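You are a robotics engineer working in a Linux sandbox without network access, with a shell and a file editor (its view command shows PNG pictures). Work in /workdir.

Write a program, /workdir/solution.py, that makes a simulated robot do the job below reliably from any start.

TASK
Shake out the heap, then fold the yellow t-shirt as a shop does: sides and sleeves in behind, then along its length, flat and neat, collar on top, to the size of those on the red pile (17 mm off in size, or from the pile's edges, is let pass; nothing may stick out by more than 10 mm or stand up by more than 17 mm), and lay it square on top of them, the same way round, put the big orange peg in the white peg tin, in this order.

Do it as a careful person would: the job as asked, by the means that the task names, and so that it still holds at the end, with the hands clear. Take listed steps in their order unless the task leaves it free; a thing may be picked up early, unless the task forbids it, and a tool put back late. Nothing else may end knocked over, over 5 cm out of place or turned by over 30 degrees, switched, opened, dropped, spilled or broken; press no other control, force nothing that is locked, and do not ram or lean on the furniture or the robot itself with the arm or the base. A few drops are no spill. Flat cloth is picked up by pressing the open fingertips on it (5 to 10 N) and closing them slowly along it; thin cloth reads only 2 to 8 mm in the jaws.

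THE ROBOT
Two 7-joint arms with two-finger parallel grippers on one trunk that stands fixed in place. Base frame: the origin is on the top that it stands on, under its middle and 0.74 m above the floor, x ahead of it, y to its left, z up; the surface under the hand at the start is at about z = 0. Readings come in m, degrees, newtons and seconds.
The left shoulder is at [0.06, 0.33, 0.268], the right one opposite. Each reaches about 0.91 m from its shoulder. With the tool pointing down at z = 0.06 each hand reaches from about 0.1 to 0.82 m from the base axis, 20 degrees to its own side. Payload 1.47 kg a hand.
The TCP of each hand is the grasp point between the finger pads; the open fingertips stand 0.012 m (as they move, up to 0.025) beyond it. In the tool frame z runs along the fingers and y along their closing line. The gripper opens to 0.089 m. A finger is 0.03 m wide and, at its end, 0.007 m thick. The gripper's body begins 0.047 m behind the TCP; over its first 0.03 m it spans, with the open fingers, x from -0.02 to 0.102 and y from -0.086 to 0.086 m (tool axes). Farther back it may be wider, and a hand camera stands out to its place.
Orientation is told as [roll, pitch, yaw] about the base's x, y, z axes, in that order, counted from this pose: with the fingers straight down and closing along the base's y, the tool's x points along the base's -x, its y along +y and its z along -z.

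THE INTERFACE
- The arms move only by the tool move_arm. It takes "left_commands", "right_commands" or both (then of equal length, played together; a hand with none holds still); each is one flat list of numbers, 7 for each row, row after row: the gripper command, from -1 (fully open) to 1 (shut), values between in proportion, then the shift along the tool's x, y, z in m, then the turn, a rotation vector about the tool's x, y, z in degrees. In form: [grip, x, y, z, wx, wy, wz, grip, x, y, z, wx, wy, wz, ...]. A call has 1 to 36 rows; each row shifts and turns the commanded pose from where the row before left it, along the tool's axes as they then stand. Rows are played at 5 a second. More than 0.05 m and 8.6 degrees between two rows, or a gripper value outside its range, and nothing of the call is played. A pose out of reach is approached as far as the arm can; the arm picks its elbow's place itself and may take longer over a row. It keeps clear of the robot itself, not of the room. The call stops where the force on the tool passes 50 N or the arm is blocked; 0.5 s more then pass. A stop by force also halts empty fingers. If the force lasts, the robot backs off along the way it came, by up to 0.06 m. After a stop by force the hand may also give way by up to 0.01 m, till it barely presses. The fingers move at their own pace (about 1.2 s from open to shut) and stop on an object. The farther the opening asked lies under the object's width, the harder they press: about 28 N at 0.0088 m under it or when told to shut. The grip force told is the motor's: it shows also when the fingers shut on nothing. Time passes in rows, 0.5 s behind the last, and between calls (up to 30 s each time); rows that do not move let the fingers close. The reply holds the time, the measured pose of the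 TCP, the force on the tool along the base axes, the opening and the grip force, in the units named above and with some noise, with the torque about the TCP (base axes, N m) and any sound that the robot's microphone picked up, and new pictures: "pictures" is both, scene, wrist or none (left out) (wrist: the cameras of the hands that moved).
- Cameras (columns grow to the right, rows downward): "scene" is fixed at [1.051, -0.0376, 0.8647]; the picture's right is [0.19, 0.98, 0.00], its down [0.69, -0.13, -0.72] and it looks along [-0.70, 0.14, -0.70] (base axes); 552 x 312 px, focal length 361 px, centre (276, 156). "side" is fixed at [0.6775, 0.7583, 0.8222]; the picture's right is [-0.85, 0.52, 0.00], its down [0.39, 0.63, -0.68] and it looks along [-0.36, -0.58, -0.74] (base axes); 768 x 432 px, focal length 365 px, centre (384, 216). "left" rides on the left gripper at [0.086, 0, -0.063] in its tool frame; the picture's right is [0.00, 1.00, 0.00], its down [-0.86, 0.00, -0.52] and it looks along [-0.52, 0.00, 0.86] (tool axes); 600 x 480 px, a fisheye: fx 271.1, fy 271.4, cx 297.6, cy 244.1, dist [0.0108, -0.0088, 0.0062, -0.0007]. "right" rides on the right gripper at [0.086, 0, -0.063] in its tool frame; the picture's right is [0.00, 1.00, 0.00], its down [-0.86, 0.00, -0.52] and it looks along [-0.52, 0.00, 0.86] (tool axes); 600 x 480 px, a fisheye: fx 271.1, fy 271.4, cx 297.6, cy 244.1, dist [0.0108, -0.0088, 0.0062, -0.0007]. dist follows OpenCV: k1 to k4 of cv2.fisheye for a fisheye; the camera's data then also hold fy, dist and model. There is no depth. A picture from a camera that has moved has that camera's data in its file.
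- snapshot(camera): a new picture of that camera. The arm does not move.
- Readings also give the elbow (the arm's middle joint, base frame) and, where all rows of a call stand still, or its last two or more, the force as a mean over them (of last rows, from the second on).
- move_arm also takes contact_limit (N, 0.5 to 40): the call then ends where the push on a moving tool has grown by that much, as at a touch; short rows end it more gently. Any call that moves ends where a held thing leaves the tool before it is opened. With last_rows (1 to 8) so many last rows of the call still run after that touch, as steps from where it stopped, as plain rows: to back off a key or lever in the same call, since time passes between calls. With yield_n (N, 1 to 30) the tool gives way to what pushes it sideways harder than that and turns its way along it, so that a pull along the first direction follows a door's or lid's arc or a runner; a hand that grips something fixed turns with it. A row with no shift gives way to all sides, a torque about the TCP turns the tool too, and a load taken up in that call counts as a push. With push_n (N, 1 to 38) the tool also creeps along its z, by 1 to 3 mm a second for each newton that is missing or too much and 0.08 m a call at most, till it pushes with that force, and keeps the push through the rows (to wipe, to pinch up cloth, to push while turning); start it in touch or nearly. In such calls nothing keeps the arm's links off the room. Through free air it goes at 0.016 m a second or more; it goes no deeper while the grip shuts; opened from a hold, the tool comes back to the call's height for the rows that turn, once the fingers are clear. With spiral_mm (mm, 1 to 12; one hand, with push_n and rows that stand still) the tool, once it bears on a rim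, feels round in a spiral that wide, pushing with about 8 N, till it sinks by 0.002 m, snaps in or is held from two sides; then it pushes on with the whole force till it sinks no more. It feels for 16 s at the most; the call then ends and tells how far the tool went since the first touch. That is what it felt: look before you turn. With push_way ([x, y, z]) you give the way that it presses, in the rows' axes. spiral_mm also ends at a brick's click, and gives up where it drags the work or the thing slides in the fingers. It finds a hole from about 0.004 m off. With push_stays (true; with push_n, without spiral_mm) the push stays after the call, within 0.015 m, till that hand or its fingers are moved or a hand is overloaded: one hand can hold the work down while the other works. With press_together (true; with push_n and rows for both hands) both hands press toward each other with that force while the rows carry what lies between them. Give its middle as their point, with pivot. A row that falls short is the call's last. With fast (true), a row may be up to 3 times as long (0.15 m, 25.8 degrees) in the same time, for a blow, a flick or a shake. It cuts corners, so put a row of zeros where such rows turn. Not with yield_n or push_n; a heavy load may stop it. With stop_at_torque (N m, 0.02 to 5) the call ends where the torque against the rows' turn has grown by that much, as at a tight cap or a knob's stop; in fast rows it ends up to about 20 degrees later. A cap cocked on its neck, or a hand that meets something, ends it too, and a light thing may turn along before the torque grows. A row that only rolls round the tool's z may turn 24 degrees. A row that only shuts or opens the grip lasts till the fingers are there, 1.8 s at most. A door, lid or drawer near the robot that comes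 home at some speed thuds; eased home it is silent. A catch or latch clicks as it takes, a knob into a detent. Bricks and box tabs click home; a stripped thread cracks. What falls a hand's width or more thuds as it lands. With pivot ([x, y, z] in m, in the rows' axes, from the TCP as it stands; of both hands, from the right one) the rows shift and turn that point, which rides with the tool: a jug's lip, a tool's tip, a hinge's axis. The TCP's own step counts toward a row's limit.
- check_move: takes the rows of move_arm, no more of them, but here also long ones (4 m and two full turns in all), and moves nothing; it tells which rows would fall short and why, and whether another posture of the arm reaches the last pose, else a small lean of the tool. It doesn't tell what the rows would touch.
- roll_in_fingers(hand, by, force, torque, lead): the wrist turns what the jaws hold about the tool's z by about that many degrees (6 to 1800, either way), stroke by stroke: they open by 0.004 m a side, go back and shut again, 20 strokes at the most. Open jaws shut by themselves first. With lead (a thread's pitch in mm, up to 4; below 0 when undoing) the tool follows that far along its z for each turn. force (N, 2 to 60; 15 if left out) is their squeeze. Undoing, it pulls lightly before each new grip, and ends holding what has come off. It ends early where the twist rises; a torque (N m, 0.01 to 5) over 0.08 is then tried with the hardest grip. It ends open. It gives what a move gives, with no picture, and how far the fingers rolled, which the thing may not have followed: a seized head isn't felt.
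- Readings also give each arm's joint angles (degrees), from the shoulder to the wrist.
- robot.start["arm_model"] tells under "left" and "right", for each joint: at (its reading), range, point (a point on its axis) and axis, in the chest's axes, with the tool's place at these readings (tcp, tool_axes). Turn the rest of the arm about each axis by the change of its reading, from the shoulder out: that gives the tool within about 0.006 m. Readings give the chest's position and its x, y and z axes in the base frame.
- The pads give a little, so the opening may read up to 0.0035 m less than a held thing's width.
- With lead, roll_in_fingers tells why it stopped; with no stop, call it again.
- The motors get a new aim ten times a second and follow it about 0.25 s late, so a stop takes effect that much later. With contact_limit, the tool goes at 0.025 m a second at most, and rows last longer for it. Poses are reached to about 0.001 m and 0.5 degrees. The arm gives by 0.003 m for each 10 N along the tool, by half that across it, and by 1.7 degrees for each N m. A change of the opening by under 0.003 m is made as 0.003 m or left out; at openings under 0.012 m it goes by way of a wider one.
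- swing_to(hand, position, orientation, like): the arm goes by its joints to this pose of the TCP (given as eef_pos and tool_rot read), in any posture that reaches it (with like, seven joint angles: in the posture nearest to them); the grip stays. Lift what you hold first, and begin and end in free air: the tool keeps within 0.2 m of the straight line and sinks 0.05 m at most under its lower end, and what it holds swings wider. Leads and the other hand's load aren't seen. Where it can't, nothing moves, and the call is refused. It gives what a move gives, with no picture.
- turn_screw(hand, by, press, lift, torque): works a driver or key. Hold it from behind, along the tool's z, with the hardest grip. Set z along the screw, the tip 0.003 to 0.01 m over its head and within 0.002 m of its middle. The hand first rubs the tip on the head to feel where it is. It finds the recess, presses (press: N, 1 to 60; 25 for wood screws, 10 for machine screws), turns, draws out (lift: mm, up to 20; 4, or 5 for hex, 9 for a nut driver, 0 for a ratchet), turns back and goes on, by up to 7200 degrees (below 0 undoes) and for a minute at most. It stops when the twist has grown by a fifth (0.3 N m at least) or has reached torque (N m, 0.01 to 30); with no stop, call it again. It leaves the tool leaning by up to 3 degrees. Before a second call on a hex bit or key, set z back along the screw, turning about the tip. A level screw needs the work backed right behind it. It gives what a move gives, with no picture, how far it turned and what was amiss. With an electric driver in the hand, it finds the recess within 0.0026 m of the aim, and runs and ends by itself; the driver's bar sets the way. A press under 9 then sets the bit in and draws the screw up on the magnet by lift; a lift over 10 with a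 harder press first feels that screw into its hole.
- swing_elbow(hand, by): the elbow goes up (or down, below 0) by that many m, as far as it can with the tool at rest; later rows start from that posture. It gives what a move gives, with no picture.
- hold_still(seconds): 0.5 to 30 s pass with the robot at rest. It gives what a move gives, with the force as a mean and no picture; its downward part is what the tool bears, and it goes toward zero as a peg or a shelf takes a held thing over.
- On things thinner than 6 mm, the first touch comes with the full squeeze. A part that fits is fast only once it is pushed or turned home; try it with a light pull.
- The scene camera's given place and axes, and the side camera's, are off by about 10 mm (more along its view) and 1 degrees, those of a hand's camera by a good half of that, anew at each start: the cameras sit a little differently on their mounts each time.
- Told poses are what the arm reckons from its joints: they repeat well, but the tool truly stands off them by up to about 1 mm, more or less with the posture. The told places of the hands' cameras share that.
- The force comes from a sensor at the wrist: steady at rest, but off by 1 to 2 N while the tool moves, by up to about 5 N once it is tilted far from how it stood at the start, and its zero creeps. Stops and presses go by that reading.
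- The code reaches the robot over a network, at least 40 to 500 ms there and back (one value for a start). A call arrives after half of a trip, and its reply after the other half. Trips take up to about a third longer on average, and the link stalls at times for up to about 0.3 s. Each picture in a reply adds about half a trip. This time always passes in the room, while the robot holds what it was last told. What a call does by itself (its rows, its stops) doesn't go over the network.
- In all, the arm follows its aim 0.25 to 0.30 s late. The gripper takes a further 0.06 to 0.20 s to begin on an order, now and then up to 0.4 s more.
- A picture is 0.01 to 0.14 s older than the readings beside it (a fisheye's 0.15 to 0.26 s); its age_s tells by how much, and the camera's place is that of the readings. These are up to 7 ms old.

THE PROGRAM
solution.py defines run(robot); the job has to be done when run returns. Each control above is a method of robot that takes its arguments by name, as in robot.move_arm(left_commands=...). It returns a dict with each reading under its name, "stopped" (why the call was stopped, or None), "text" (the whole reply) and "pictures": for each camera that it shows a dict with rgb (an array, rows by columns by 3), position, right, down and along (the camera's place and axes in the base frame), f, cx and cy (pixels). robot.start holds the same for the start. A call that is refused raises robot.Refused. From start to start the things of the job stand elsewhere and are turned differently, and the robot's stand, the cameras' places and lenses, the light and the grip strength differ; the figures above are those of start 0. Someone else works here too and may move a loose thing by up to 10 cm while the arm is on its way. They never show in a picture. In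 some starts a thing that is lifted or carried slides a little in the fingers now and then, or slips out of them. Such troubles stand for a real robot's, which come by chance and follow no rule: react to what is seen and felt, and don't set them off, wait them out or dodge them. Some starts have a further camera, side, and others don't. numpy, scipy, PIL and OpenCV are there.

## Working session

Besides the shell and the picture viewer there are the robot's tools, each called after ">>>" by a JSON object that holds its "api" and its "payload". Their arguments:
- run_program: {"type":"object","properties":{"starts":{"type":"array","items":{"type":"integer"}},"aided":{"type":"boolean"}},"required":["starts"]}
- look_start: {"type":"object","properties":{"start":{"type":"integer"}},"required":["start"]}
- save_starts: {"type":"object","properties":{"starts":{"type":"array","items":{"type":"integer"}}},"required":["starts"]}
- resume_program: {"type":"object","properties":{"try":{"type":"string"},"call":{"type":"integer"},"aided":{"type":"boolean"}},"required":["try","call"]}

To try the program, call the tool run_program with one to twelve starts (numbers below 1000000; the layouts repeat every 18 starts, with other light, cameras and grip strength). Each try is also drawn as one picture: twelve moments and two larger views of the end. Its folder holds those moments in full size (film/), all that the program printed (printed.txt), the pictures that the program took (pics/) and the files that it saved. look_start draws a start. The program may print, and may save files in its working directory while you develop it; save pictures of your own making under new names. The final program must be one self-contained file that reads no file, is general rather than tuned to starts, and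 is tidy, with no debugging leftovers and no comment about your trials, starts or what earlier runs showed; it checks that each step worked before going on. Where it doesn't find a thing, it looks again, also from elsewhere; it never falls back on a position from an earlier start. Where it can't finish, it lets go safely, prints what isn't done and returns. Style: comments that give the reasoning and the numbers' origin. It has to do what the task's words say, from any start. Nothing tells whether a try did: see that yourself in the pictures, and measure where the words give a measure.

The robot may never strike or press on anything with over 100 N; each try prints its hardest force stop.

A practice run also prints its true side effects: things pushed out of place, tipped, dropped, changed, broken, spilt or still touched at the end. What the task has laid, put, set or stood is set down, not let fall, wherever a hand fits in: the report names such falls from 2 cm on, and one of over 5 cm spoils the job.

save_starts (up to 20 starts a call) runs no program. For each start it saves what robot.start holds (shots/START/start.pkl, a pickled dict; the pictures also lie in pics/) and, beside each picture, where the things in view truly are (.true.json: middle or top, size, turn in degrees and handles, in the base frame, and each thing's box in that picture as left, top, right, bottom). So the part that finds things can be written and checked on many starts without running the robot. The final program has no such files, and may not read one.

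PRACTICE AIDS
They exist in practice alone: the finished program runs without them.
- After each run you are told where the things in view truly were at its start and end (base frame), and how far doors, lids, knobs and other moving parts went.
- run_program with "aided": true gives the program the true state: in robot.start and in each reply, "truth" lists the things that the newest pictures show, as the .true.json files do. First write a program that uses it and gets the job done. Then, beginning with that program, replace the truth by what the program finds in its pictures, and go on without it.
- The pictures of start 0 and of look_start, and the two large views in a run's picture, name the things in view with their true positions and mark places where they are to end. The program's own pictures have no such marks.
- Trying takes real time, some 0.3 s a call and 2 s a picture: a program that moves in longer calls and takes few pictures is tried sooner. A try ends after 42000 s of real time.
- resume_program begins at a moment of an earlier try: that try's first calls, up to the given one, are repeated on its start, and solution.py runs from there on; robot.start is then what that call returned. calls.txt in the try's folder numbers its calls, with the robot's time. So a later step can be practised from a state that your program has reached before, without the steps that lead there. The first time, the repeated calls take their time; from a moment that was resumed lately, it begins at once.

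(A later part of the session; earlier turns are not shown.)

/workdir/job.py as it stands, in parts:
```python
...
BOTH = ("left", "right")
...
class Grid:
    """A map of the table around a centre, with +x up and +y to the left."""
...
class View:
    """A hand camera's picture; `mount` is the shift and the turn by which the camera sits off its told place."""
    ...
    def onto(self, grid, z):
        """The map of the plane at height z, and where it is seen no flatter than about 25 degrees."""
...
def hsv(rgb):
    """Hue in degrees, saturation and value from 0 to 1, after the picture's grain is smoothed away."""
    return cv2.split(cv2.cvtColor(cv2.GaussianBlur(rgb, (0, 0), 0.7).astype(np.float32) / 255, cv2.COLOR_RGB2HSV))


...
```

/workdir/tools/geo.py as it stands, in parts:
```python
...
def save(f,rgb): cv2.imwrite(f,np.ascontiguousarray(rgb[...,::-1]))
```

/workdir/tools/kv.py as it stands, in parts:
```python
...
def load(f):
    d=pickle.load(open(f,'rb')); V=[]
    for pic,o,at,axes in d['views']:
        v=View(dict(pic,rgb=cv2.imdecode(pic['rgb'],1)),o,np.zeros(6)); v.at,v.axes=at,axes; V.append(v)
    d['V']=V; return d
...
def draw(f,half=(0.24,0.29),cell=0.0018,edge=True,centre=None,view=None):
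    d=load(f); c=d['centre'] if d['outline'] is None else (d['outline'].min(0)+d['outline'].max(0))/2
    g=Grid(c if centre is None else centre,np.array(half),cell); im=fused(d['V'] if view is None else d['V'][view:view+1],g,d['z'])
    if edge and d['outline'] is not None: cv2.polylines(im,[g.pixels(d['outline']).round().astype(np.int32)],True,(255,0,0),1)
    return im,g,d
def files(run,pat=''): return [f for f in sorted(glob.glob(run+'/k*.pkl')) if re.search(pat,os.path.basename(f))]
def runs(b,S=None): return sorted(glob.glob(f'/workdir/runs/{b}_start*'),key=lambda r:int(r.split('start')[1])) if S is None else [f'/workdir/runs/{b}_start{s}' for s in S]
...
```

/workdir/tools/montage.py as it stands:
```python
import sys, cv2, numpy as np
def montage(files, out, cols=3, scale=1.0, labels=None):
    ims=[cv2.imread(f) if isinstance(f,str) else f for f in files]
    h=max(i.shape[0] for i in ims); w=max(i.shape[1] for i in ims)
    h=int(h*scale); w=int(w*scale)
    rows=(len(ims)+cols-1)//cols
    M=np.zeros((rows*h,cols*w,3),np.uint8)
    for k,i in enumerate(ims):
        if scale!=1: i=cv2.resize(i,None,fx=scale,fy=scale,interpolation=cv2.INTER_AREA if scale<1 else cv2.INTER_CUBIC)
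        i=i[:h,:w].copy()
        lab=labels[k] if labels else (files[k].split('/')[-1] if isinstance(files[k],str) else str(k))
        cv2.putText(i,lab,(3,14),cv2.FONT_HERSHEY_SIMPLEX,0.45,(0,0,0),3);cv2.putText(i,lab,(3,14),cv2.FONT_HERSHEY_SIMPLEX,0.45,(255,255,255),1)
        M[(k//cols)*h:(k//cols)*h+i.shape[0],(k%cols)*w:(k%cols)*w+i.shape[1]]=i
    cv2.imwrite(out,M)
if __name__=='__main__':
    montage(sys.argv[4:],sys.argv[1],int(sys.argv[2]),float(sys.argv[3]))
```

View /workdir/view/a.png

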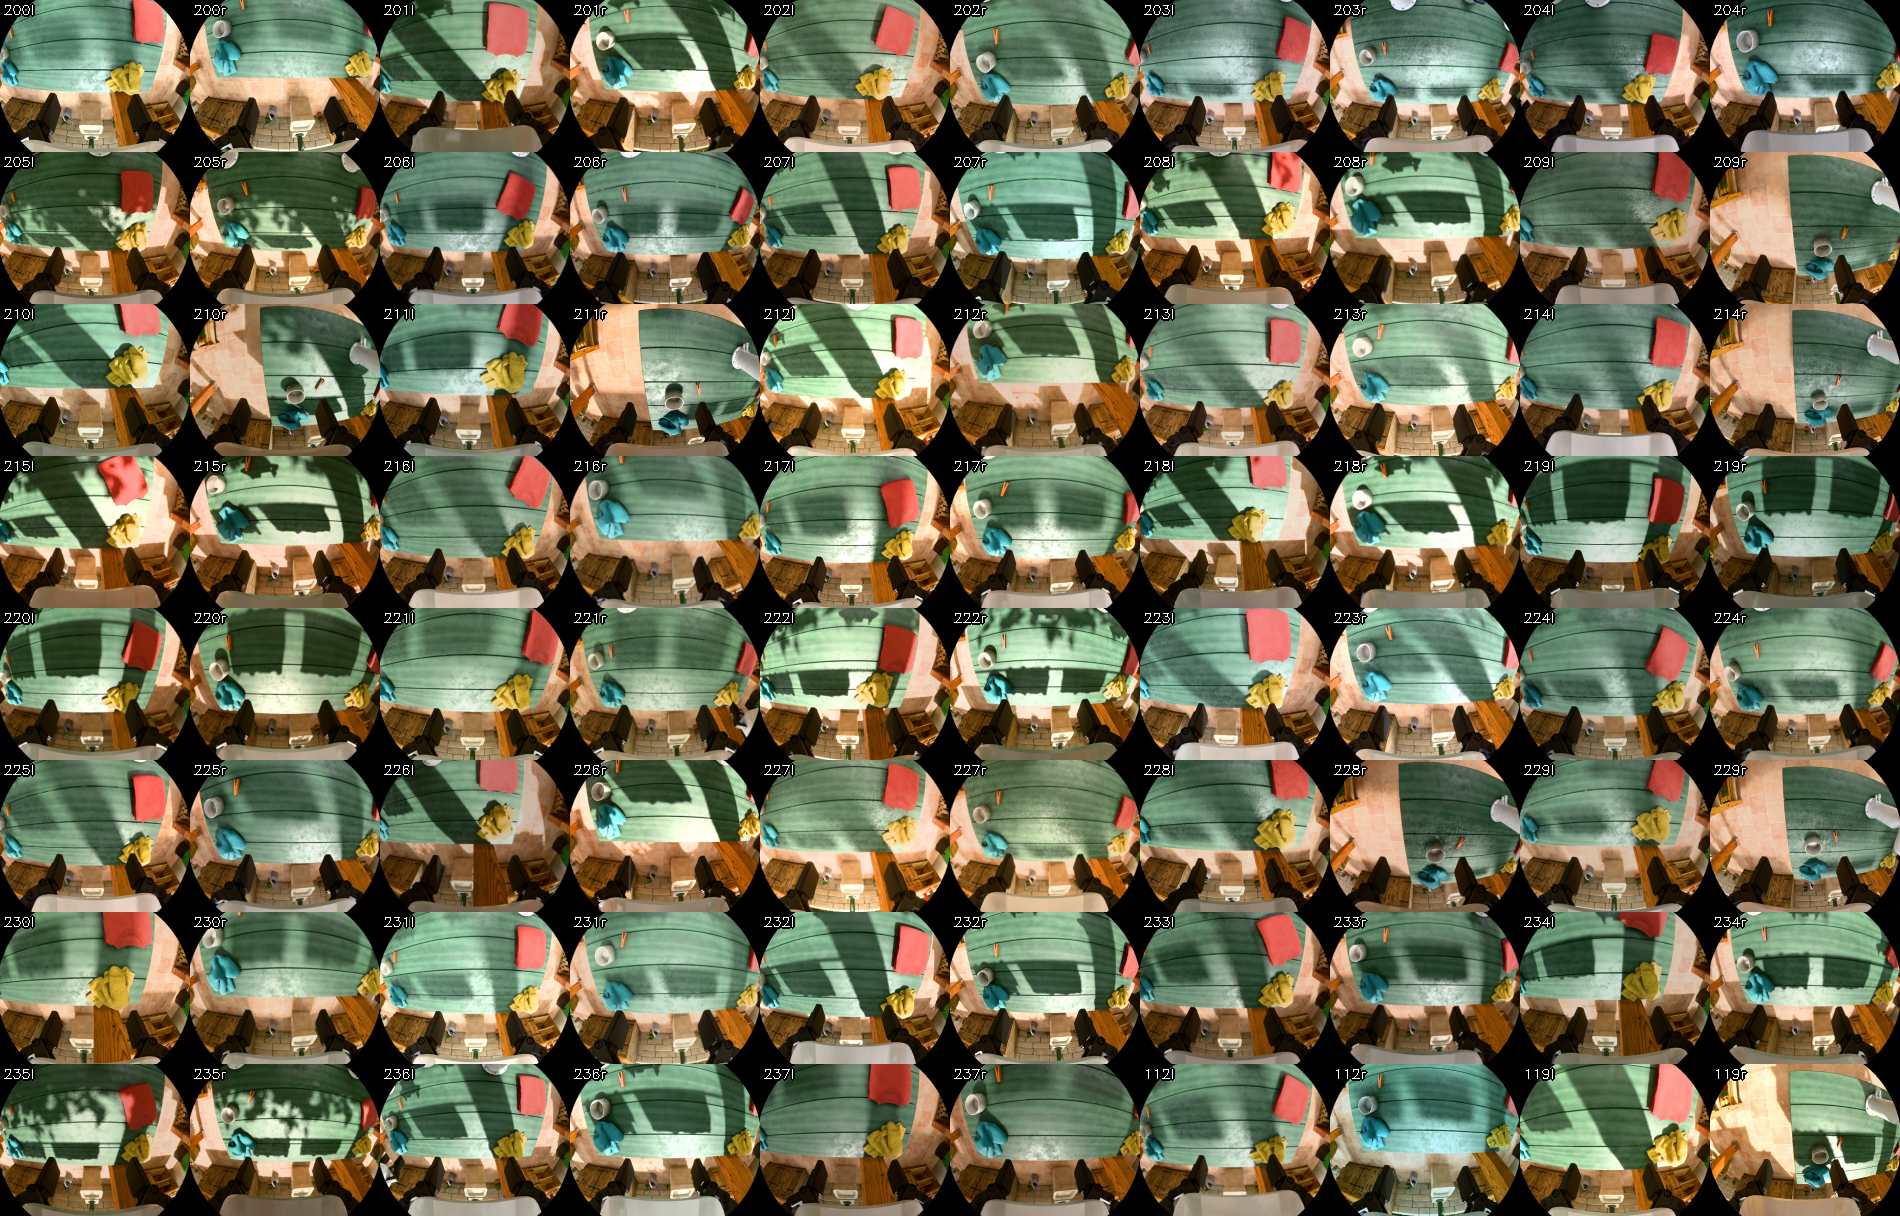

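```bash
cd /workdir/tools; cat > /tmp/a.py <<'E'
import sys; sys.path.insert(0,'/workdir/tools')
from kv import *
import json
S=sorted(int(os.path.basename(p)) for p in glob.glob('/workdir/shots/*'))
rows=[]
for s in S:
    d=pickle.load(open(f'/workdir/shots/{s}/start.pkl','rb'))
    for h in BOTH:
        v=View(d['pictures'][h],d[h+'_opening'],np.zeros(6))
        g=Grid([0.35,0],np.array([0.2,0.5]),0.004); rgb,seen=v.onto(g,0)
        p=rgb[seen].astype(float)+1; p=p[(p.max(1)<245)&(p.min(1)>20)]
        c=np.log(p/p[:,1:2]); t=np.median(c,0)
        T=json.load(open(f'/workdir/shots/{s}/pics/000_{h}.true.json')); T=T.get('things',T) if isinstance(T,dict) else T
        y=[x for x in T if x['name']=='yellow t-shirt']; yc=[np.nan]*3; hue=np.nan
        if y:
            k=[k for k in y[0] if 'box' in k][0]; l,tp,r,b=map(int,y[0][k]); q=v.picture['rgb'][max(tp,0):b,max(l,0):r]
            if q.size:
                H,Sa,V=hsv(q); m=(H>33)&(H<70)&(Sa>0.45)&(V>0.3)&(V<0.95)
                if m.sum()>60: q=q[m].astype(float)+1; yc=np.median(np.log(q/q[:,1:2]),0); hue=np.median(H[m])
        rows.append((s,h=='right',t[0],t[2],yc[0],yc[2],hue))
R=np.array(rows,float); np.save('/tmp/wb.npy',R)
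print(np.nanpercentile(R[:,2:],[0,2,10,50,90,98,100],axis=0))
ok=~np.isnan(R[:,4]); 
print(np.corrcoef(R[ok,2:].T))
for r in R[np.argsort(R[:,2]-R[:,3])][list(range(8))+list(range(-8,0))]: print(r)
A=np.c_[np.ones(ok.sum()),R[ok,2:4]]; co=np.linalg.lstsq(A,R[ok,4],rcond=None)[0]; print(co,np.std(R[ok,4]),np.std(R[ok,4]-A@co))
E
python3 /tmp/a.py
```

```text
[[-0.517 -0.524  0.    -2.14  39.574]
 [-0.415 -0.443  0.149 -1.912 41.252]
 [-0.361 -0.371  0.173 -1.661 42.354]
 [-0.288 -0.26   0.218 -1.298 44.483]
 [-0.233 -0.163  0.264 -0.995 46.692]
 [-0.204 -0.132  0.288 -0.886 48.138]
 [-0.158 -0.091  0.308 -0.81  59.444]]
[[ 1.     0.125  0.579  0.039 -0.705]
 [ 0.125  1.    -0.565  0.64   0.304]
 [ 0.579 -0.565  1.    -0.562 -0.867]
 [ 0.039  0.64  -0.562  1.     0.115]
 [-0.705  0.304 -0.867  0.115  1.   ]]
[112.      1.     -0.517  -0.137   0.     -1.111  59.444]
[204.      1.     -0.344  -0.119   0.17   -1.051  46.423]
[20.     0.    -0.354 -0.134  0.136 -0.923 48.   ]
[17.     0.    -0.362 -0.149  0.15  -0.824 46.271]
[204.      0.     -0.357  -0.145   0.19   -1.018  45.   ]
[207.      1.     -0.415  -0.206   0.12   -1.166  50.467]
[200.      0.     -0.354  -0.169   0.152  -1.11   48.153]
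[223.      0.     -0.323  -0.142   0.187  -1.001  45.195]
[226.      1.     -0.278  -0.399   0.296  -1.676  41.679]
[205.      0.     -0.341  -0.473   0.245  -1.454  43.358]
[215.      0.     -0.261  -0.398   0.304  -1.776  41.274]
[227.      1.     -0.158  -0.296   0.255  -0.973  40.8  ]
[119.      1.     -0.385  -0.524   0.246  -1.437  43.891]
[24.     0.    -0.281 -0.439  0.251 -1.498 43.602]
[205.      1.     -0.32   -0.511   0.267  -1.538  42.391]
[24.     1.    -0.223 -0.428  0.279 -1.566 41.961]
[ 0.276  0.482 -0.315] 0.03965928698412106 0.019890264151113404
```

```bash
cd /workdir; grep -E "KEEP|STOCK|SAY|Shaking|Giving|Trying" runs/023_start119/log.txt | tail -22; tail -30 runs/023_start119/log.txt; ls runs/023_start119/pics | tail -5
```

```text
   KEEP 25 ['flaw_of'] []
SAY squared 0.189 x 0.232 out 0.007 ext 0.198 over [ 6.  6. -3.  9.] top 0.075 
   KEEP 27 ['flaw_of'] []
   KEEP 28 ['clear_pile'] (array([0.341, 0.126]), np.float64(0.0479))
   KEEP 29 ['clear_pile'] (array([ 0.451, -0.202]), np.float64(0.0323))
   KEEP 30 ['find_pile'] (array([0.347, 0.123]), np.float64(0.0354))
   KEEP 31 ['find_pile'] (array([0.346, 0.282]), np.float64(0.0356))
   KEEP 32 ['find_pile'] (array([0.346, 0.282]), np.float64(0.0355))
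   KEEP 33 ['spread'] (array([ 0.447, -0.201]), np.float64(0.0337))
   KEEP 34 ['spread'] (array([ 0.402, -0.148]), np.float64(0.0528))
   KEEP 35 ['spread'] (array([ 0.386, -0.082]), np.float64(0.0467))
   KEEP 36 ['spread'] (array([ 0.342, -0.047]), np.float64(0.0721))
   KEEP 37 ['spread'] (array([ 0.306, -0.058]), np.float64(0.047))
   KEEP 38 ['spread'] (array([ 0.376, -0.103]), np.float64(0.0944))
   KEEP 39 ['spread'] (array([ 0.369, -0.077]), np.float64(0.0751))
   KEEP 40 ['spread'] (array([ 0.369, -0.093]), np.float64(0.0913))
   KEEP 41 ['spread'] (array([ 0.397, -0.106]), np.float64(0.1056))
   KEEP 42 ['spread'] (array([ 0.408, -0.097]), np.float64(0.1353))
   KEEP 43 ['spread'] (array([ 0.409, -0.1  ]), np.float64(0.0517))
   KEEP 44 ['spread'] (array([ 0.328, -0.1  ]), np.float64(0.0603))
Giving up, since the shirt would not lie flat.
SAY SETBACK fold_and_stack the shirt would not lie flat
      r [ 0.359 -0.425  0.26 ] yaw -90 lean [ 0. -0.] F [-0.1, 0.5, -0.9] o 0.0889 q [-1, -33, -13, 137, -7, 76, 80]
      > stops so far: 1, the hardest at 50 N
#316 move_ search/views_of t=767.6 (+1.7) real 6 
      l [0.412 0.156 0.26 ] yaw 90 lean [-0. 22.] F [-1.1, 0.9, 0.5] o 0.0889 q [37, -5, 1, 114, -17, 86, 131]
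      > stops so far: 1, the hardest at 50 N
      Y corners [[0.252, -0.319, 0.008], [0.447, -0.203, 0.002], [0.483, 0.112, 0.004], [0.237, 0.133, 0.02]] own [[0.265, 0.077, 0.002], [0.468, -0.069, 0.001], [0.268, -0.323, 0.006], [0.487, 0.101, 0.014]] neck [0.457, -0.149, 0.002] top 0.042 open 0.57
      R [0.35, 0.282, 0.031] -94.0
      R [0.343, 0.286, 0.01] -94.0
#317 move_ search/views_of t=769.2 (+1.6) real 5 
      l [0.442 0.086 0.219] yaw 90 lean [ 0. 30.] F [-0.9, 0.3, 0.6] o 0.0889 q [41, 14, 4, 98, -22, 90, 140]
      > stops so far: 1, the hardest at 50 N
      Y corners [[0.252, -0.319, 0.008], [0.447, -0.203, 0.002], [0.483, 0.112, 0.004], [0.237, 0.133, 0.02]] own [[0.265, 0.077, 0.002], [0.468, -0.069, 0.001], [0.268, -0.323, 0.006], [0.487, 0.101, 0.014]] neck [0.457, -0.149, 0.002] top 0.042 open 0.57
      R [0.35, 0.282, 0.031] -94.0
      R [0.343, 0.286, 0.01] -94.0
#318 move_ search/views_of t=771.3 (+2.1) real 6 
      l [0.294 0.218 0.261] yaw 90 lean [-0. 22.] F [-0.8, 0.1, 0.8] o 0.0889 q [41, -31, 1, 136, -16, 90, 134]
      > stops so far: 1, the hardest at 50 N
      Y corners [[0.252, -0.319, 0.008], [0.447, -0.203, 0.002], [0.483, 0.112, 0.004], [0.237, 0.133, 0.02]] own [[0.265, 0.077, 0.002], [0.468, -0.069, 0.001], [0.268, -0.323, 0.006], [0.487, 0.101, 0.014]] neck [0.457, -0.149, 0.002] top 0.042 open 0.57
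      R [0.35, 0.282, 0.031] -94.0
      R [0.343, 0.286, 0.01] -94.0
#319 move_ search/views_of t=773.5 (+2.2) real 6 
      l [0.324 0.148 0.22 ] yaw 90 lean [ 0. 30.] F [-1.1, -0.1, 0.3] o 0.0889 q [42, -10, 8, 126, -18, 88, 144]
      > stops so far: 1, the hardest at 50 N
      Y corners [[0.252, -0.319, 0.008], [0.447, -0.203, 0.002], [0.483, 0.112, 0.004], [0.237, 0.133, 0.02]] own [[0.265, 0.077, 0.002], [0.468, -0.069, 0.001], [0.268, -0.323, 0.006], [0.487, 0.101, 0.014]] neck [0.457, -0.149, 0.002] top 0.042 open 0.57
      R [0.35, 0.282, 0.031] -94.0
      R [0.343, 0.286, 0.01] -94.0
#320 move_ lg/let_go t=774.9 (+1.4) real 3 
      l [0.324 0.148 0.226] yaw 90 lean [ 0. 30.] F [-1.4, 0.3, 0.1] o 0.0889 q [42, -10, 8, 125, -18, 89, 143]
      r [ 0.36  -0.425  0.266] yaw -90 lean [ 0. -0.] F [-0.2, 0.2, -1.1] o 0.0889 q [-1, -33, -12, 136, -7, 77, 80]
      > stops so far: 1, the hardest at 50 N
366_left.png
367_left.json
367_left.png
368_left.json
368_left.png
```

```bash
cd /workdir; grep -nE "KEEP|STOCK|SAY|Shaking|Giving|Trying" runs/023_start121/log.txt | head -60
```

```text
35:   STOCK lane -0.155 xe 0.682 {'shirt': array([0.544, 0.169, 0.   ]), 'pile': array([0.288, 0.218, 0.   ]), 'peg': array([ 0.248, -0.553,  0.   ]), 'tin': array([ 0.296, -0.684,  0.   ])}
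50:   KEEP 1 ['find_pile'] (array([0.286, 0.217]), np.float64(0.0357))
62:   KEEP 2 ['spread'] (array([0.542, 0.17 ]), np.float64(0.0312))
99:   KEEP 3 ['spread'] (array([ 0.405, -0.134]), np.float64(0.0512))
126:   KEEP 4 ['spread'] (array([ 0.388, -0.164]), np.float64(0.1003))
156:   KEEP 5 ['spread'] (array([ 0.39 , -0.164]), np.float64(0.1085))
182:   KEEP 6 ['spread'] (array([ 0.408, -0.157]), np.float64(0.1417))
196:   KEEP 7 ['find_flat'] (array([ 0.394, -0.227]), np.float64(0.1455))
213:   KEEP 8 ['find_flat'] (array([ 0.374, -0.163]), np.float64(0.1485))
239:   KEEP 9 ['fold_side'] (array([ 0.379, -0.209]), np.float64(0.1089))
261:   KEEP 10 ['fold_side'] (array([ 0.382, -0.163]), np.float64(0.0711))
270:Giving up, since the left hand holds nothing.
271:SAY SETBACK fold_and_stack the left hand holds nothing
313:   KEEP 11 ['find_pile'] (array([0.287, 0.216]), np.float64(0.0357))
323:   KEEP 12 ['spread'] (array([ 0.384, -0.165]), np.float64(0.0716))
358:   KEEP 13 ['spread'] (array([ 0.404, -0.16 ]), np.float64(0.0617))
385:   KEEP 14 ['spread'] (array([ 0.332, -0.146]), np.float64(0.0762))
417:   KEEP 15 ['spread'] (array([ 0.383, -0.171]), np.float64(0.108))
444:   KEEP 16 ['spread'] (array([ 0.334, -0.166]), np.float64(0.0759))
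455:Shaking again, since a hand fell short of its place.
456:SAY SETBACK shake a hand fell short of its place
483:   KEEP 17 ['spread'] (array([ 0.337, -0.167]), np.float64(0.0748))
494:Shaking again, since a hand fell short of its place.
495:SAY SETBACK shake a hand fell short of its place
519:   KEEP 18 ['spread'] (array([ 0.336, -0.166]), np.float64(0.0748))
530:Shaking again, since a hand fell short of its place.
531:SAY SETBACK shake a hand fell short of its place
555:   KEEP 19 ['spread'] (array([ 0.336, -0.166]), np.float64(0.0747))
590:   KEEP 20 ['spread'] (array([ 0.394, -0.141]), np.float64(0.0555))
615:   KEEP 21 ['spread'] (array([ 0.375, -0.125]), np.float64(0.1127))
642:   KEEP 22 ['spread'] (array([ 0.359, -0.137]), np.float64(0.0885))
666:   KEEP 23 ['spread'] (array([ 0.332, -0.159]), np.float64(0.0617))
676:Shaking again, since a hand fell short of its place.
677:SAY SETBACK shake a hand fell short of its place
693:Giving up, since the shirt would not lie flat.
694:SAY SETBACK fold_and_stack the shirt would not lie flat
732:   KEEP 24 ['find_peg'] (array([ 0.247, -0.556]), np.float64(0.0006))
738:   KEEP 25 ['find_peg'] (array([ 0.25 , -0.558]), np.float64(0.0006))
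```

```bash
cd /workdir; sed -n '255,312p;444,458p;666,678p' runs/023_start121/log.txt | grep -v "   R \[" | cut -c1-230; grep -nE "^#|SAY" runs/023_start119/log.txt | tail -22
```

```text
#78 move_ search/views_of t=211.8 (+4.0) real 14 
      l [ 0.378 -0.099  0.26 ] yaw 90 lean [ 0. -0.] F [-0.4, 0.1, -0.1] o 0.0888 q [44, 11, 10, 94, -2, 75, 145]
      r [ 0.378 -0.321  0.259] yaw -90 lean [-0.  0.] F [-0.2, -0.5, 0.1] o 0.0884 q [24, -33, -18, 136, -10, 76, 102]
      Y corners [[0.187, -0.254, 0.018], [0.578, -0.248, 0.008], [0.599, -0.083, 0.011], [0.18, -0.08, 0.006]] own [[0.592, -0.145, 0.019], [0.576, -0.225, 0.017], [0.278, -0.131, 0.014], [0.263, -0.217, 0.019]] neck [0.174, -0.16
   KEEP 10 ['fold_side'] (array([ 0.382, -0.163]), np.float64(0.0711))
#79 move_ fold_length/take t=214.8 (+3.0) real 31 
      l [ 0.178 -0.088  0.017] yaw 84 lean [  3. -25.] F [-0.6, -0.2, 0.1] o 0.0449 q [60, 13, 25, 142, 105, -5, 61]
      r [ 0.184 -0.238  0.016] yaw -90 lean [  3. -25.] F [0.0, -0.6, -0.8] o 0.0449 q [36, -24, 27, 175, -6, 48, 154]
#80 move_ fold_length/take t=217.1 (+2.3) real 81 
      l [ 0.197 -0.086  0.014] yaw 84 lean [  7. -25.] F [-0.5, -0.1, 0.0] o 0.0 q [78, 15, 4, 137, 125, -5, 40]
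      r [ 0.201 -0.237  0.014] yaw -90 lean [  7. -25.] F [-0.2, -0.4, -0.5] o 0.004 q [33, -24, 30, 175, -11, 44, 157]
#81 move_ fold_length/take t=220.4 (+3.3) real 113 
      l [ 0.204 -0.088  0.015] yaw 84 lean [  7. -25.] F [-0.6, 0.1, 0.1] o 0.0 q [74, 15, 6, 136, 129, -6, 34]
Giving up, since the left hand holds nothing.
SAY SETBACK fold_and_stack the left hand holds nothing
Traceback (most recent call last):
  File "solution.py", line 780, in attempt
    step()
    ~~~~^^
  File "solution.py", line 1285, in fold_and_stack
    packet = self.fold_length(strip, outline, pile.length)
  File "solution.py", line 1428, in w
    r = f(j, *a, **k); hook(j, r, *a); return r
  File "solution.py", line 1119, in fold_length
    move = self.take(self.arms.move(*BOTH), edges, strip.down, 90 * SIDES, inside=COLLAR_PINCH[1], heights=COLLAR_HEIGHTS)
  File "solution.py", line 922, in take
    return move.check_hold()
           ~~~~~~~~~~~~~~~^^
  File "solution.py", line 311, in check_hold
    raise Setback(f"the {hand} hand holds nothing")
<run_path>.Setback: the left hand holds nothing
#82 move_ lg/let_go t=221.7 (+1.3) real 47 
      l [ 0.205 -0.088  0.02 ] yaw 85 lean [  7. -25.] F [-0.6, 0.0, 0.1] o 0.0348 q [66, 14, 15, 136, 125, -7, 38]
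      r [ 0.201 -0.236  0.02 ] yaw -90 lean [  7. -25.] F [-0.1, -0.3, -0.8] o 0.0348 q [34, -25, 29, 175, -9, 46, 156]
#83 move_ lg/let_go t=223.1 (+1.4) real 33 
      l [ 0.205 -0.088  0.15 ] yaw 85 lean [  7. -25.] F [-0.2, 0.2, -0.2] o 0.0348 q [-5, 13, 85, 124, 152, -32, 3]
      r [ 0.202 -0.237  0.15 ] yaw -90 lean [  7. -25.] F [-0.1, 0.0, -0.8] o 0.0348 q [40, -50, 20, 165, -6, 79, 143]
#84 move_ alone/part t=225.4 (+2.3) real 5 
      l [ 0.204 -0.063  0.18 ] yaw 85 lean [0. 0.] F [-0.4, 0.2, 0.2] o 0.0348 q [25, 35, 68, 97, 146, -72, 4]
      r [ 0.201 -0.262  0.18 ] yaw -90 lean [ 0. -0.] F [0.0, -0.5, 0.0] o 0.0348 q [35, -74, -6, 168, -6, 86, 124]
#85 move_ views_of/alone t=227.3 (+1.9) real 5 
      r [ 0.36  -0.486  0.259] yaw -90 lean [-0.  0.] F [0.0, -0.7, -0.1] o 0.0884 q [34, -43, -46, 131, -29, 83, 91]
#86 move_ search/views_of t=230.3 (+3.0) real 10 
      l [0.286 0.198 0.259] yaw 90 lean [-0. 22.] F [0.0, 0.0, 0.2] o 0.0888 q [-40, 9, 93, 115, 159, -84, -30]
      Y corners [[0.191, -0.255, 0.016], [0.578, -0.248, 0.009], [0.599, -0.083, 0.011], [0.186, -0.082, 0.007]] own [[0.592, -0.145, 0.019], [0.575, -0.223, 0.016], [0.276, -0.131, 0.014], [0.261, -0.219, 0.018]] neck [0.178, -0.
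#87 move_ search/views_of t=232.2 (+1.9) real 7 
      l [0.316 0.126 0.221] yaw 90 lean [ 1. 30.] F [0.0, 0.3, 0.2] o 0.0888 q [11, 32, 59, 100, 144, -95, -9]
      Y corners [[0.191, -0.255, 0.016], [0.578, -0.248, 0.009], [0.599, -0.083, 0.011], [0.186, -0.082, 0.007]] own [[0.592, -0.145, 0.019], [0.575, -0.223, 0.016], [0.276, -0.131, 0.014], [0.261, -0.219, 0.018]] neck [0.178, -0.
#88 swing raise_elbow/swing t=238.3 (+6.1) real 16 
      l [0.317 0.125 0.221] yaw 90 lean [ 0. 30.] F [-0.2, 0.1, 0.1] o 0.0888 q [34, -8, 18, 123, -16, 88, 145]
#89 swing raise_elbow/swing t=240.6 (+2.3) real 6 
      r [ 0.36  -0.486  0.259] yaw -91 lean [-0.  0.] F [-0.2, -0.4, -0.1] o 0.0884 q [-37, -27, 8, 133, 4, 74, 60]
   KEEP 16 ['spread'] (array([ 0.334, -0.166]), np.float64(0.0759))
#132 move_ shake/alone t=357.1 (+3.3) real 7 
      r [ 0.36  -0.673  0.259] yaw -90 lean [0. 0.] F [-0.3, -0.8, -0.3] o 0.0888 q [-19, -5, -29, 112, -2, 72, 43]
#133 move_ shake/take t=360.0 (+2.9) real 6 
      l [ 0.329 -0.216  0.207] yaw 34 lean [ 9. -4.] F [-0.4, 0.2, 0.3] o 0.0472 q [62, 21, 6, 91, -10, 61, 105]
#134 move_ shake/take t=362.9 (+2.9) real 7 
      l [ 0.265 -0.372  0.159] yaw -17 lean [18. -7.] F [-0.4, 0.4, -0.3] o 0.0472 q [58, 56, 45, 54, -55, 76, 80]
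      > left hand out of reach, approached as far as the arm can: row 7 (row 7: the arm would meet the other arm; short by 0.019 m and 5.0 degrees)
#135 move_ shake/take t=365.2 (+2.3) real 5 
      l [ 0.264 -0.372  0.126] yaw -17 lean [18. -7.] F [-0.5, 0.3, 0.1] o 0.0472 q [49, 73, 80, 56, -90, 89, 87]
      > left hand out of reach, approached as far as the arm can: row 1 (row 1: the arm would meet the other arm; short by 0.011 m and 0.0 degrees)
Shaking again, since a hand fell short of its place.
SAY SETBACK shake a hand fell short of its place
Traceback (most recent call last):
  File "solution.py", line 1045, in spread
   KEEP 23 ['spread'] (array([ 0.332, -0.159]), np.float64(0.0617))
#191 move_ shake/alone t=516.7 (+3.3) real 7 
      r [ 0.359 -0.674  0.26 ] yaw -90 lean [ 0. -0.] F [-0.7, -0.8, 0.0] o 0.0884 q [-24, -5, -24, 113, -2, 72, 43]
#192 move_ shake/take t=519.6 (+2.9) real 6 
      l [ 0.341 -0.212  0.211] yaw 34 lean [10. -6.] F [-0.5, 0.7, 0.2] o 0.0472 q [61, 19, 4, 94, -9, 58, 104]
#193 move_ shake/take t=522.9 (+3.3) real 9 
      l [ 0.28  -0.379  0.164] yaw -22 lean [ 20. -12.] F [-0.4, 0.8, 0.1] o 0.0472 q [63, 48, 26, 63, -42, 62, 73]
#194 move_ shake/take t=524.5 (+1.6) real 3 
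      l [ 0.28  -0.379  0.163] yaw -22 lean [ 20. -12.] F [-0.4, 1.0, 0.0] o 0.0472 q [63, 48, 26, 63, -42, 62, 73]
      > left hand out of reach, approached as far as the arm can: row 1 (row 1: the arm would meet the other arm; short by 0.026 m and 8.0 degrees)
Shaking again, since a hand fell short of its place.
SAY SETBACK shake a hand fell short of its place
Traceback (most recent call last):
1274:#300 move_ search/views_of t=728.3 (+3.2) real 9 
1281:#301 swing raise_elbow/swing t=729.6 (+1.3) real 3 
1285:#302 move_ lay_by_ends/take t=733.2 (+3.6) real 8 
1289:#303 move_ lay_by_ends/take t=736.4 (+3.2) real 39 
1293:#304 move_ lay_by_ends/pull_taut t=739.7 (+3.3) real 67 
1297:#305 move_ lay_by_ends/pull_taut t=742.6 (+2.9) real 51 stopped in row 11 (right hand): the force on the tool changed by as much as was asked; the commanded pose now lies on the row's line, as far along as the tool got
1302:#306 move_ spread/lay_by_ends t=746.1 (+3.5) real 70 
1306:#307 move_ spread/lay_by_ends t=750.2 (+4.1) real 72 
1311:SAY SETBACK fold_and_stack the shirt would not lie flat
1322:#308 move_ lg/let_go t=751.4 (+1.2) real 3 
1326:#309 move_ lg/let_go t=752.1 (+0.7) real 2 
1330:#310 move_ views_of/alone t=754.9 (+2.8) real 7 
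1333:#311 move_ search/views_of t=758.1 (+3.2) real 9 
1339:#312 move_ search/views_of t=759.5 (+1.4) real 4 
1345:#313 move_ search/views_of t=762.3 (+2.8) real 8 
1352:#314 swing raise_elbow/swing t=764.0 (+1.7) real 4 
1355:#315 move_ views_of/alone t=765.9 (+1.9) real 4 
1358:#316 move_ search/views_of t=767.6 (+1.7) real 6 
1364:#317 move_ search/views_of t=769.2 (+1.6) real 5 
1370:#318 move_ search/views_of t=771.3 (+2.1) real 6 
1376:#319 move_ search/views_of t=773.5 (+2.2) real 6 
1382:#320 move_ lg/let_go t=774.9 (+1.4) real 3 
```

```bash
cd /workdir/tools; cat > /tmp/a.py <<'E'
import sys; sys.path.insert(0,'/workdir/tools')
from kv import *
def second(r):
    F=files(r,'spread|clear_pile'); i=[k for k,f in enumerate(F) if 'clear_pile' in f]
    return [f for f in F[i[-1]+1:]] if i else []
S=[int(a) for a in sys.argv[1:]]
ims=[];lab=[]
for r in runs('023',S):
    F=second(r)[:12]
    L=open(r+'/log.txt').read().split('\n')
    for f in F:
        n=int(os.path.basename(f)[1:].split('_')[0]); i=[k for k,l in enumerate(L) if l.startswith(f'   KEEP {n} ')][0]
        nxt=[l for l in L[i:] if l.startswith('#')][:3]; act=[w for l in nxt for w in ('shake','lay_by_ends','lay_by_hem','free_sl') if w in l][:1]
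        ims.append(draw(f,half=(0.25,0.3),cell=0.002,edge=False)[0]); lab.append(f"{r.split('start')[1]} k{n} >{''.join(act)}")
    while len(ims)%6: ims.append(0*ims[0]); lab.append('')
montage(ims,'/workdir/view/a.png',6,1.0,lab)
E
python3 /tmp/a.py 108 110 113
```

```text
(no output)
```

View /workdir/view/a.png

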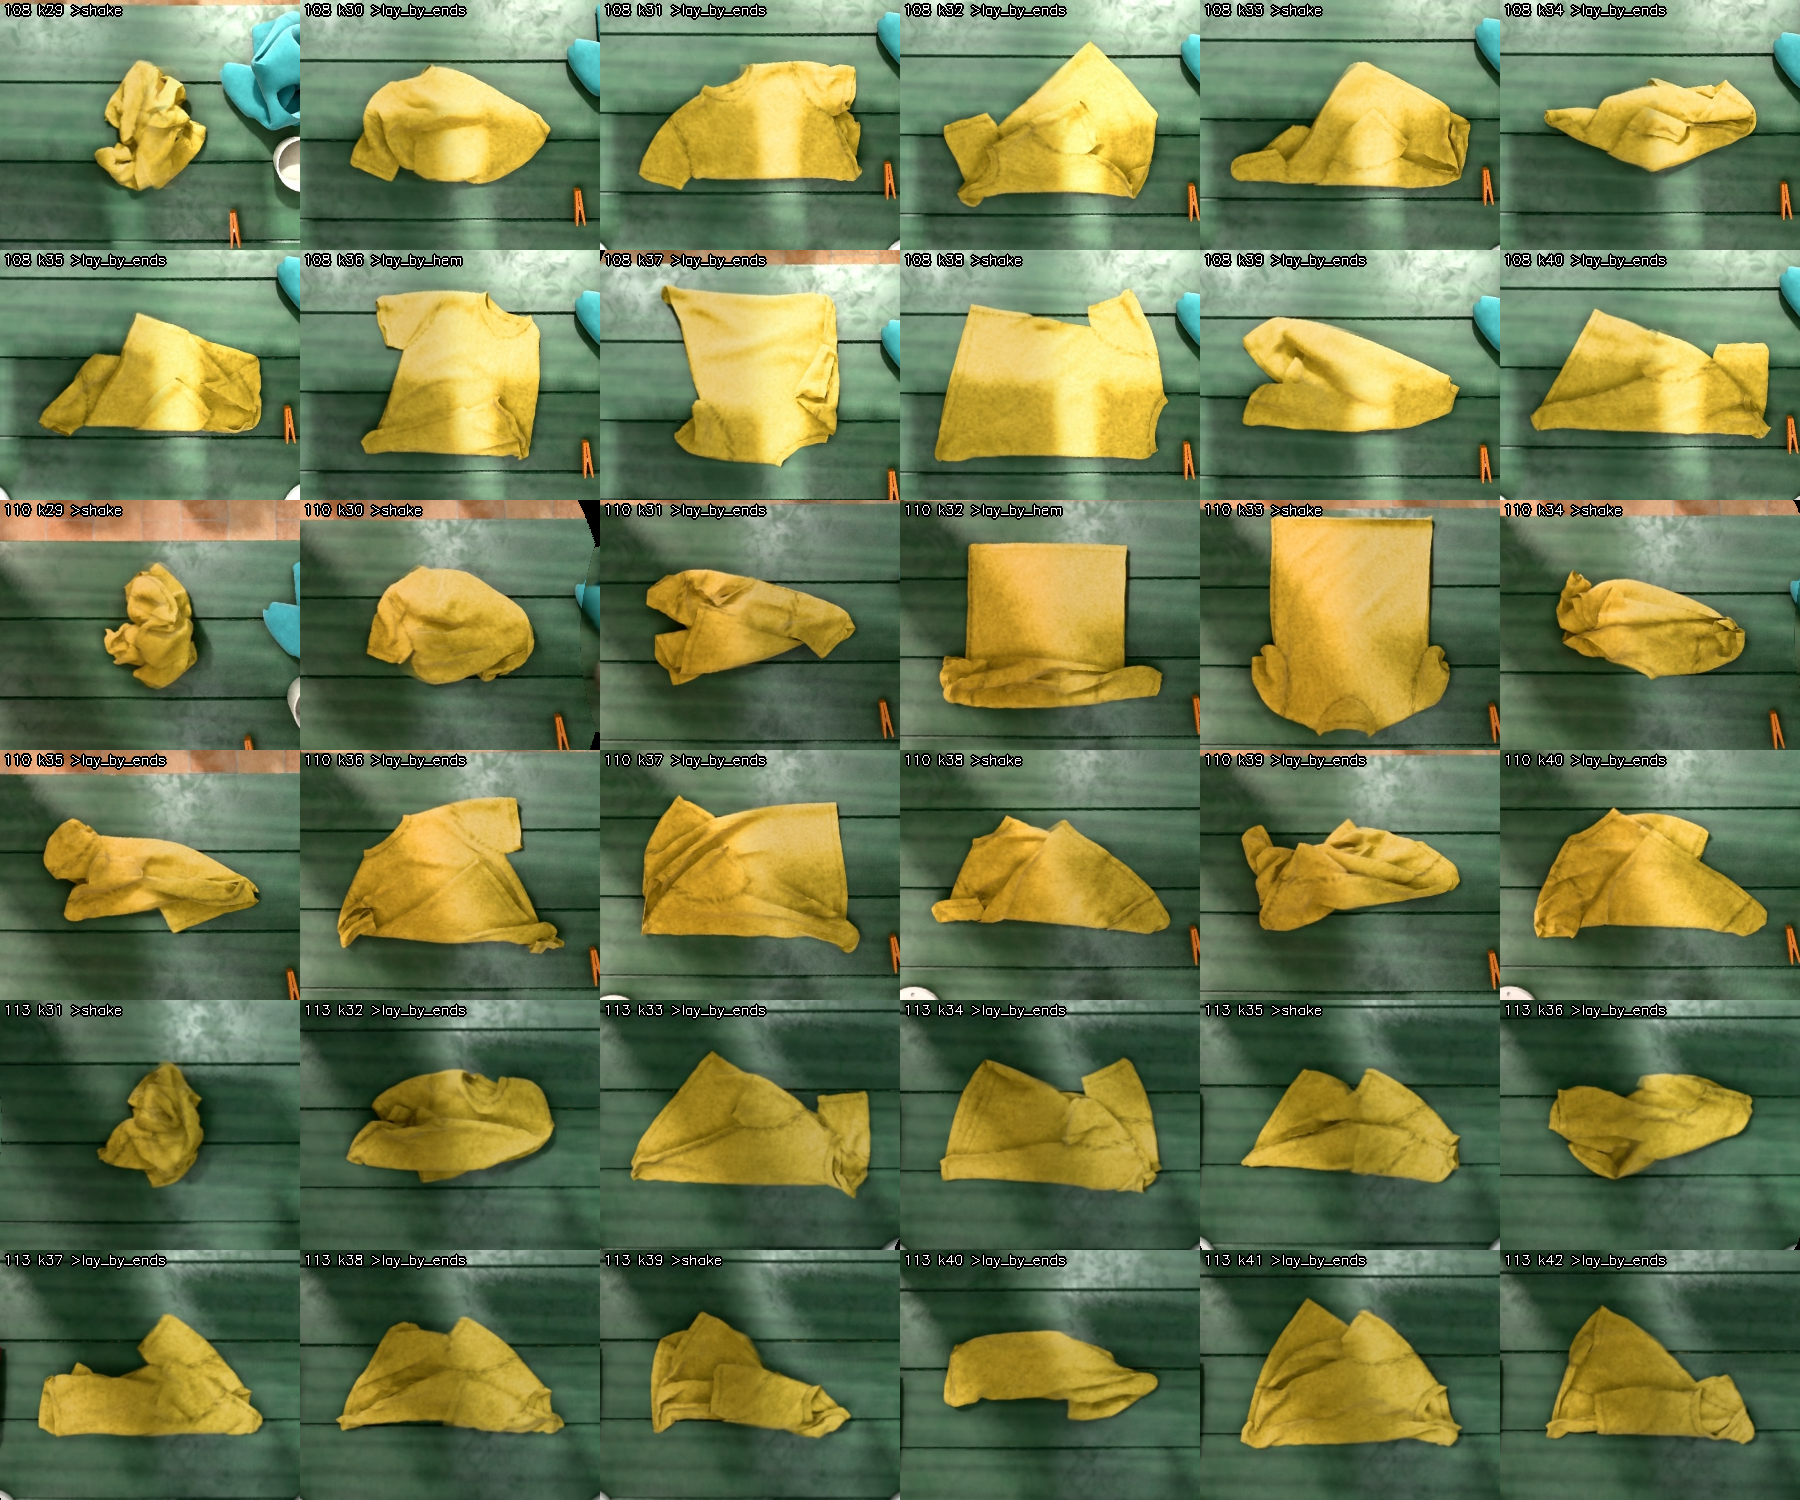

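```bash
cd /workdir/tools; python3 /tmp/a.py 114 115 117; cp /workdir/view/a.png /workdir/view/b.png; cat > /tmp/b.py <<'E'
import sys; sys.path.insert(0,'/workdir/tools')
from kv import *
ims=[];lab=[]
for r in runs('023',[108,110,113,114,115,117,118,119,121,124,125]):
    F=files(r,'spread'); F=[f for f in F if int(os.path.basename(f)[1:].split('_')[0])<9][:5]
    for f in F:
        ims.append(draw(f,half=(0.25,0.3),cell=0.0032,edge=False)[0]); lab.append(f"{r.split('start')[1]} {os.path.basename(f)[:3]}")
    while len(ims)%5: ims.append(0*ims[0]); lab.append('')
montage(ims,'/workdir/view/a.png',10,1.0,lab)
E
python3 /tmp/b.py
```

```text
(no output)
```

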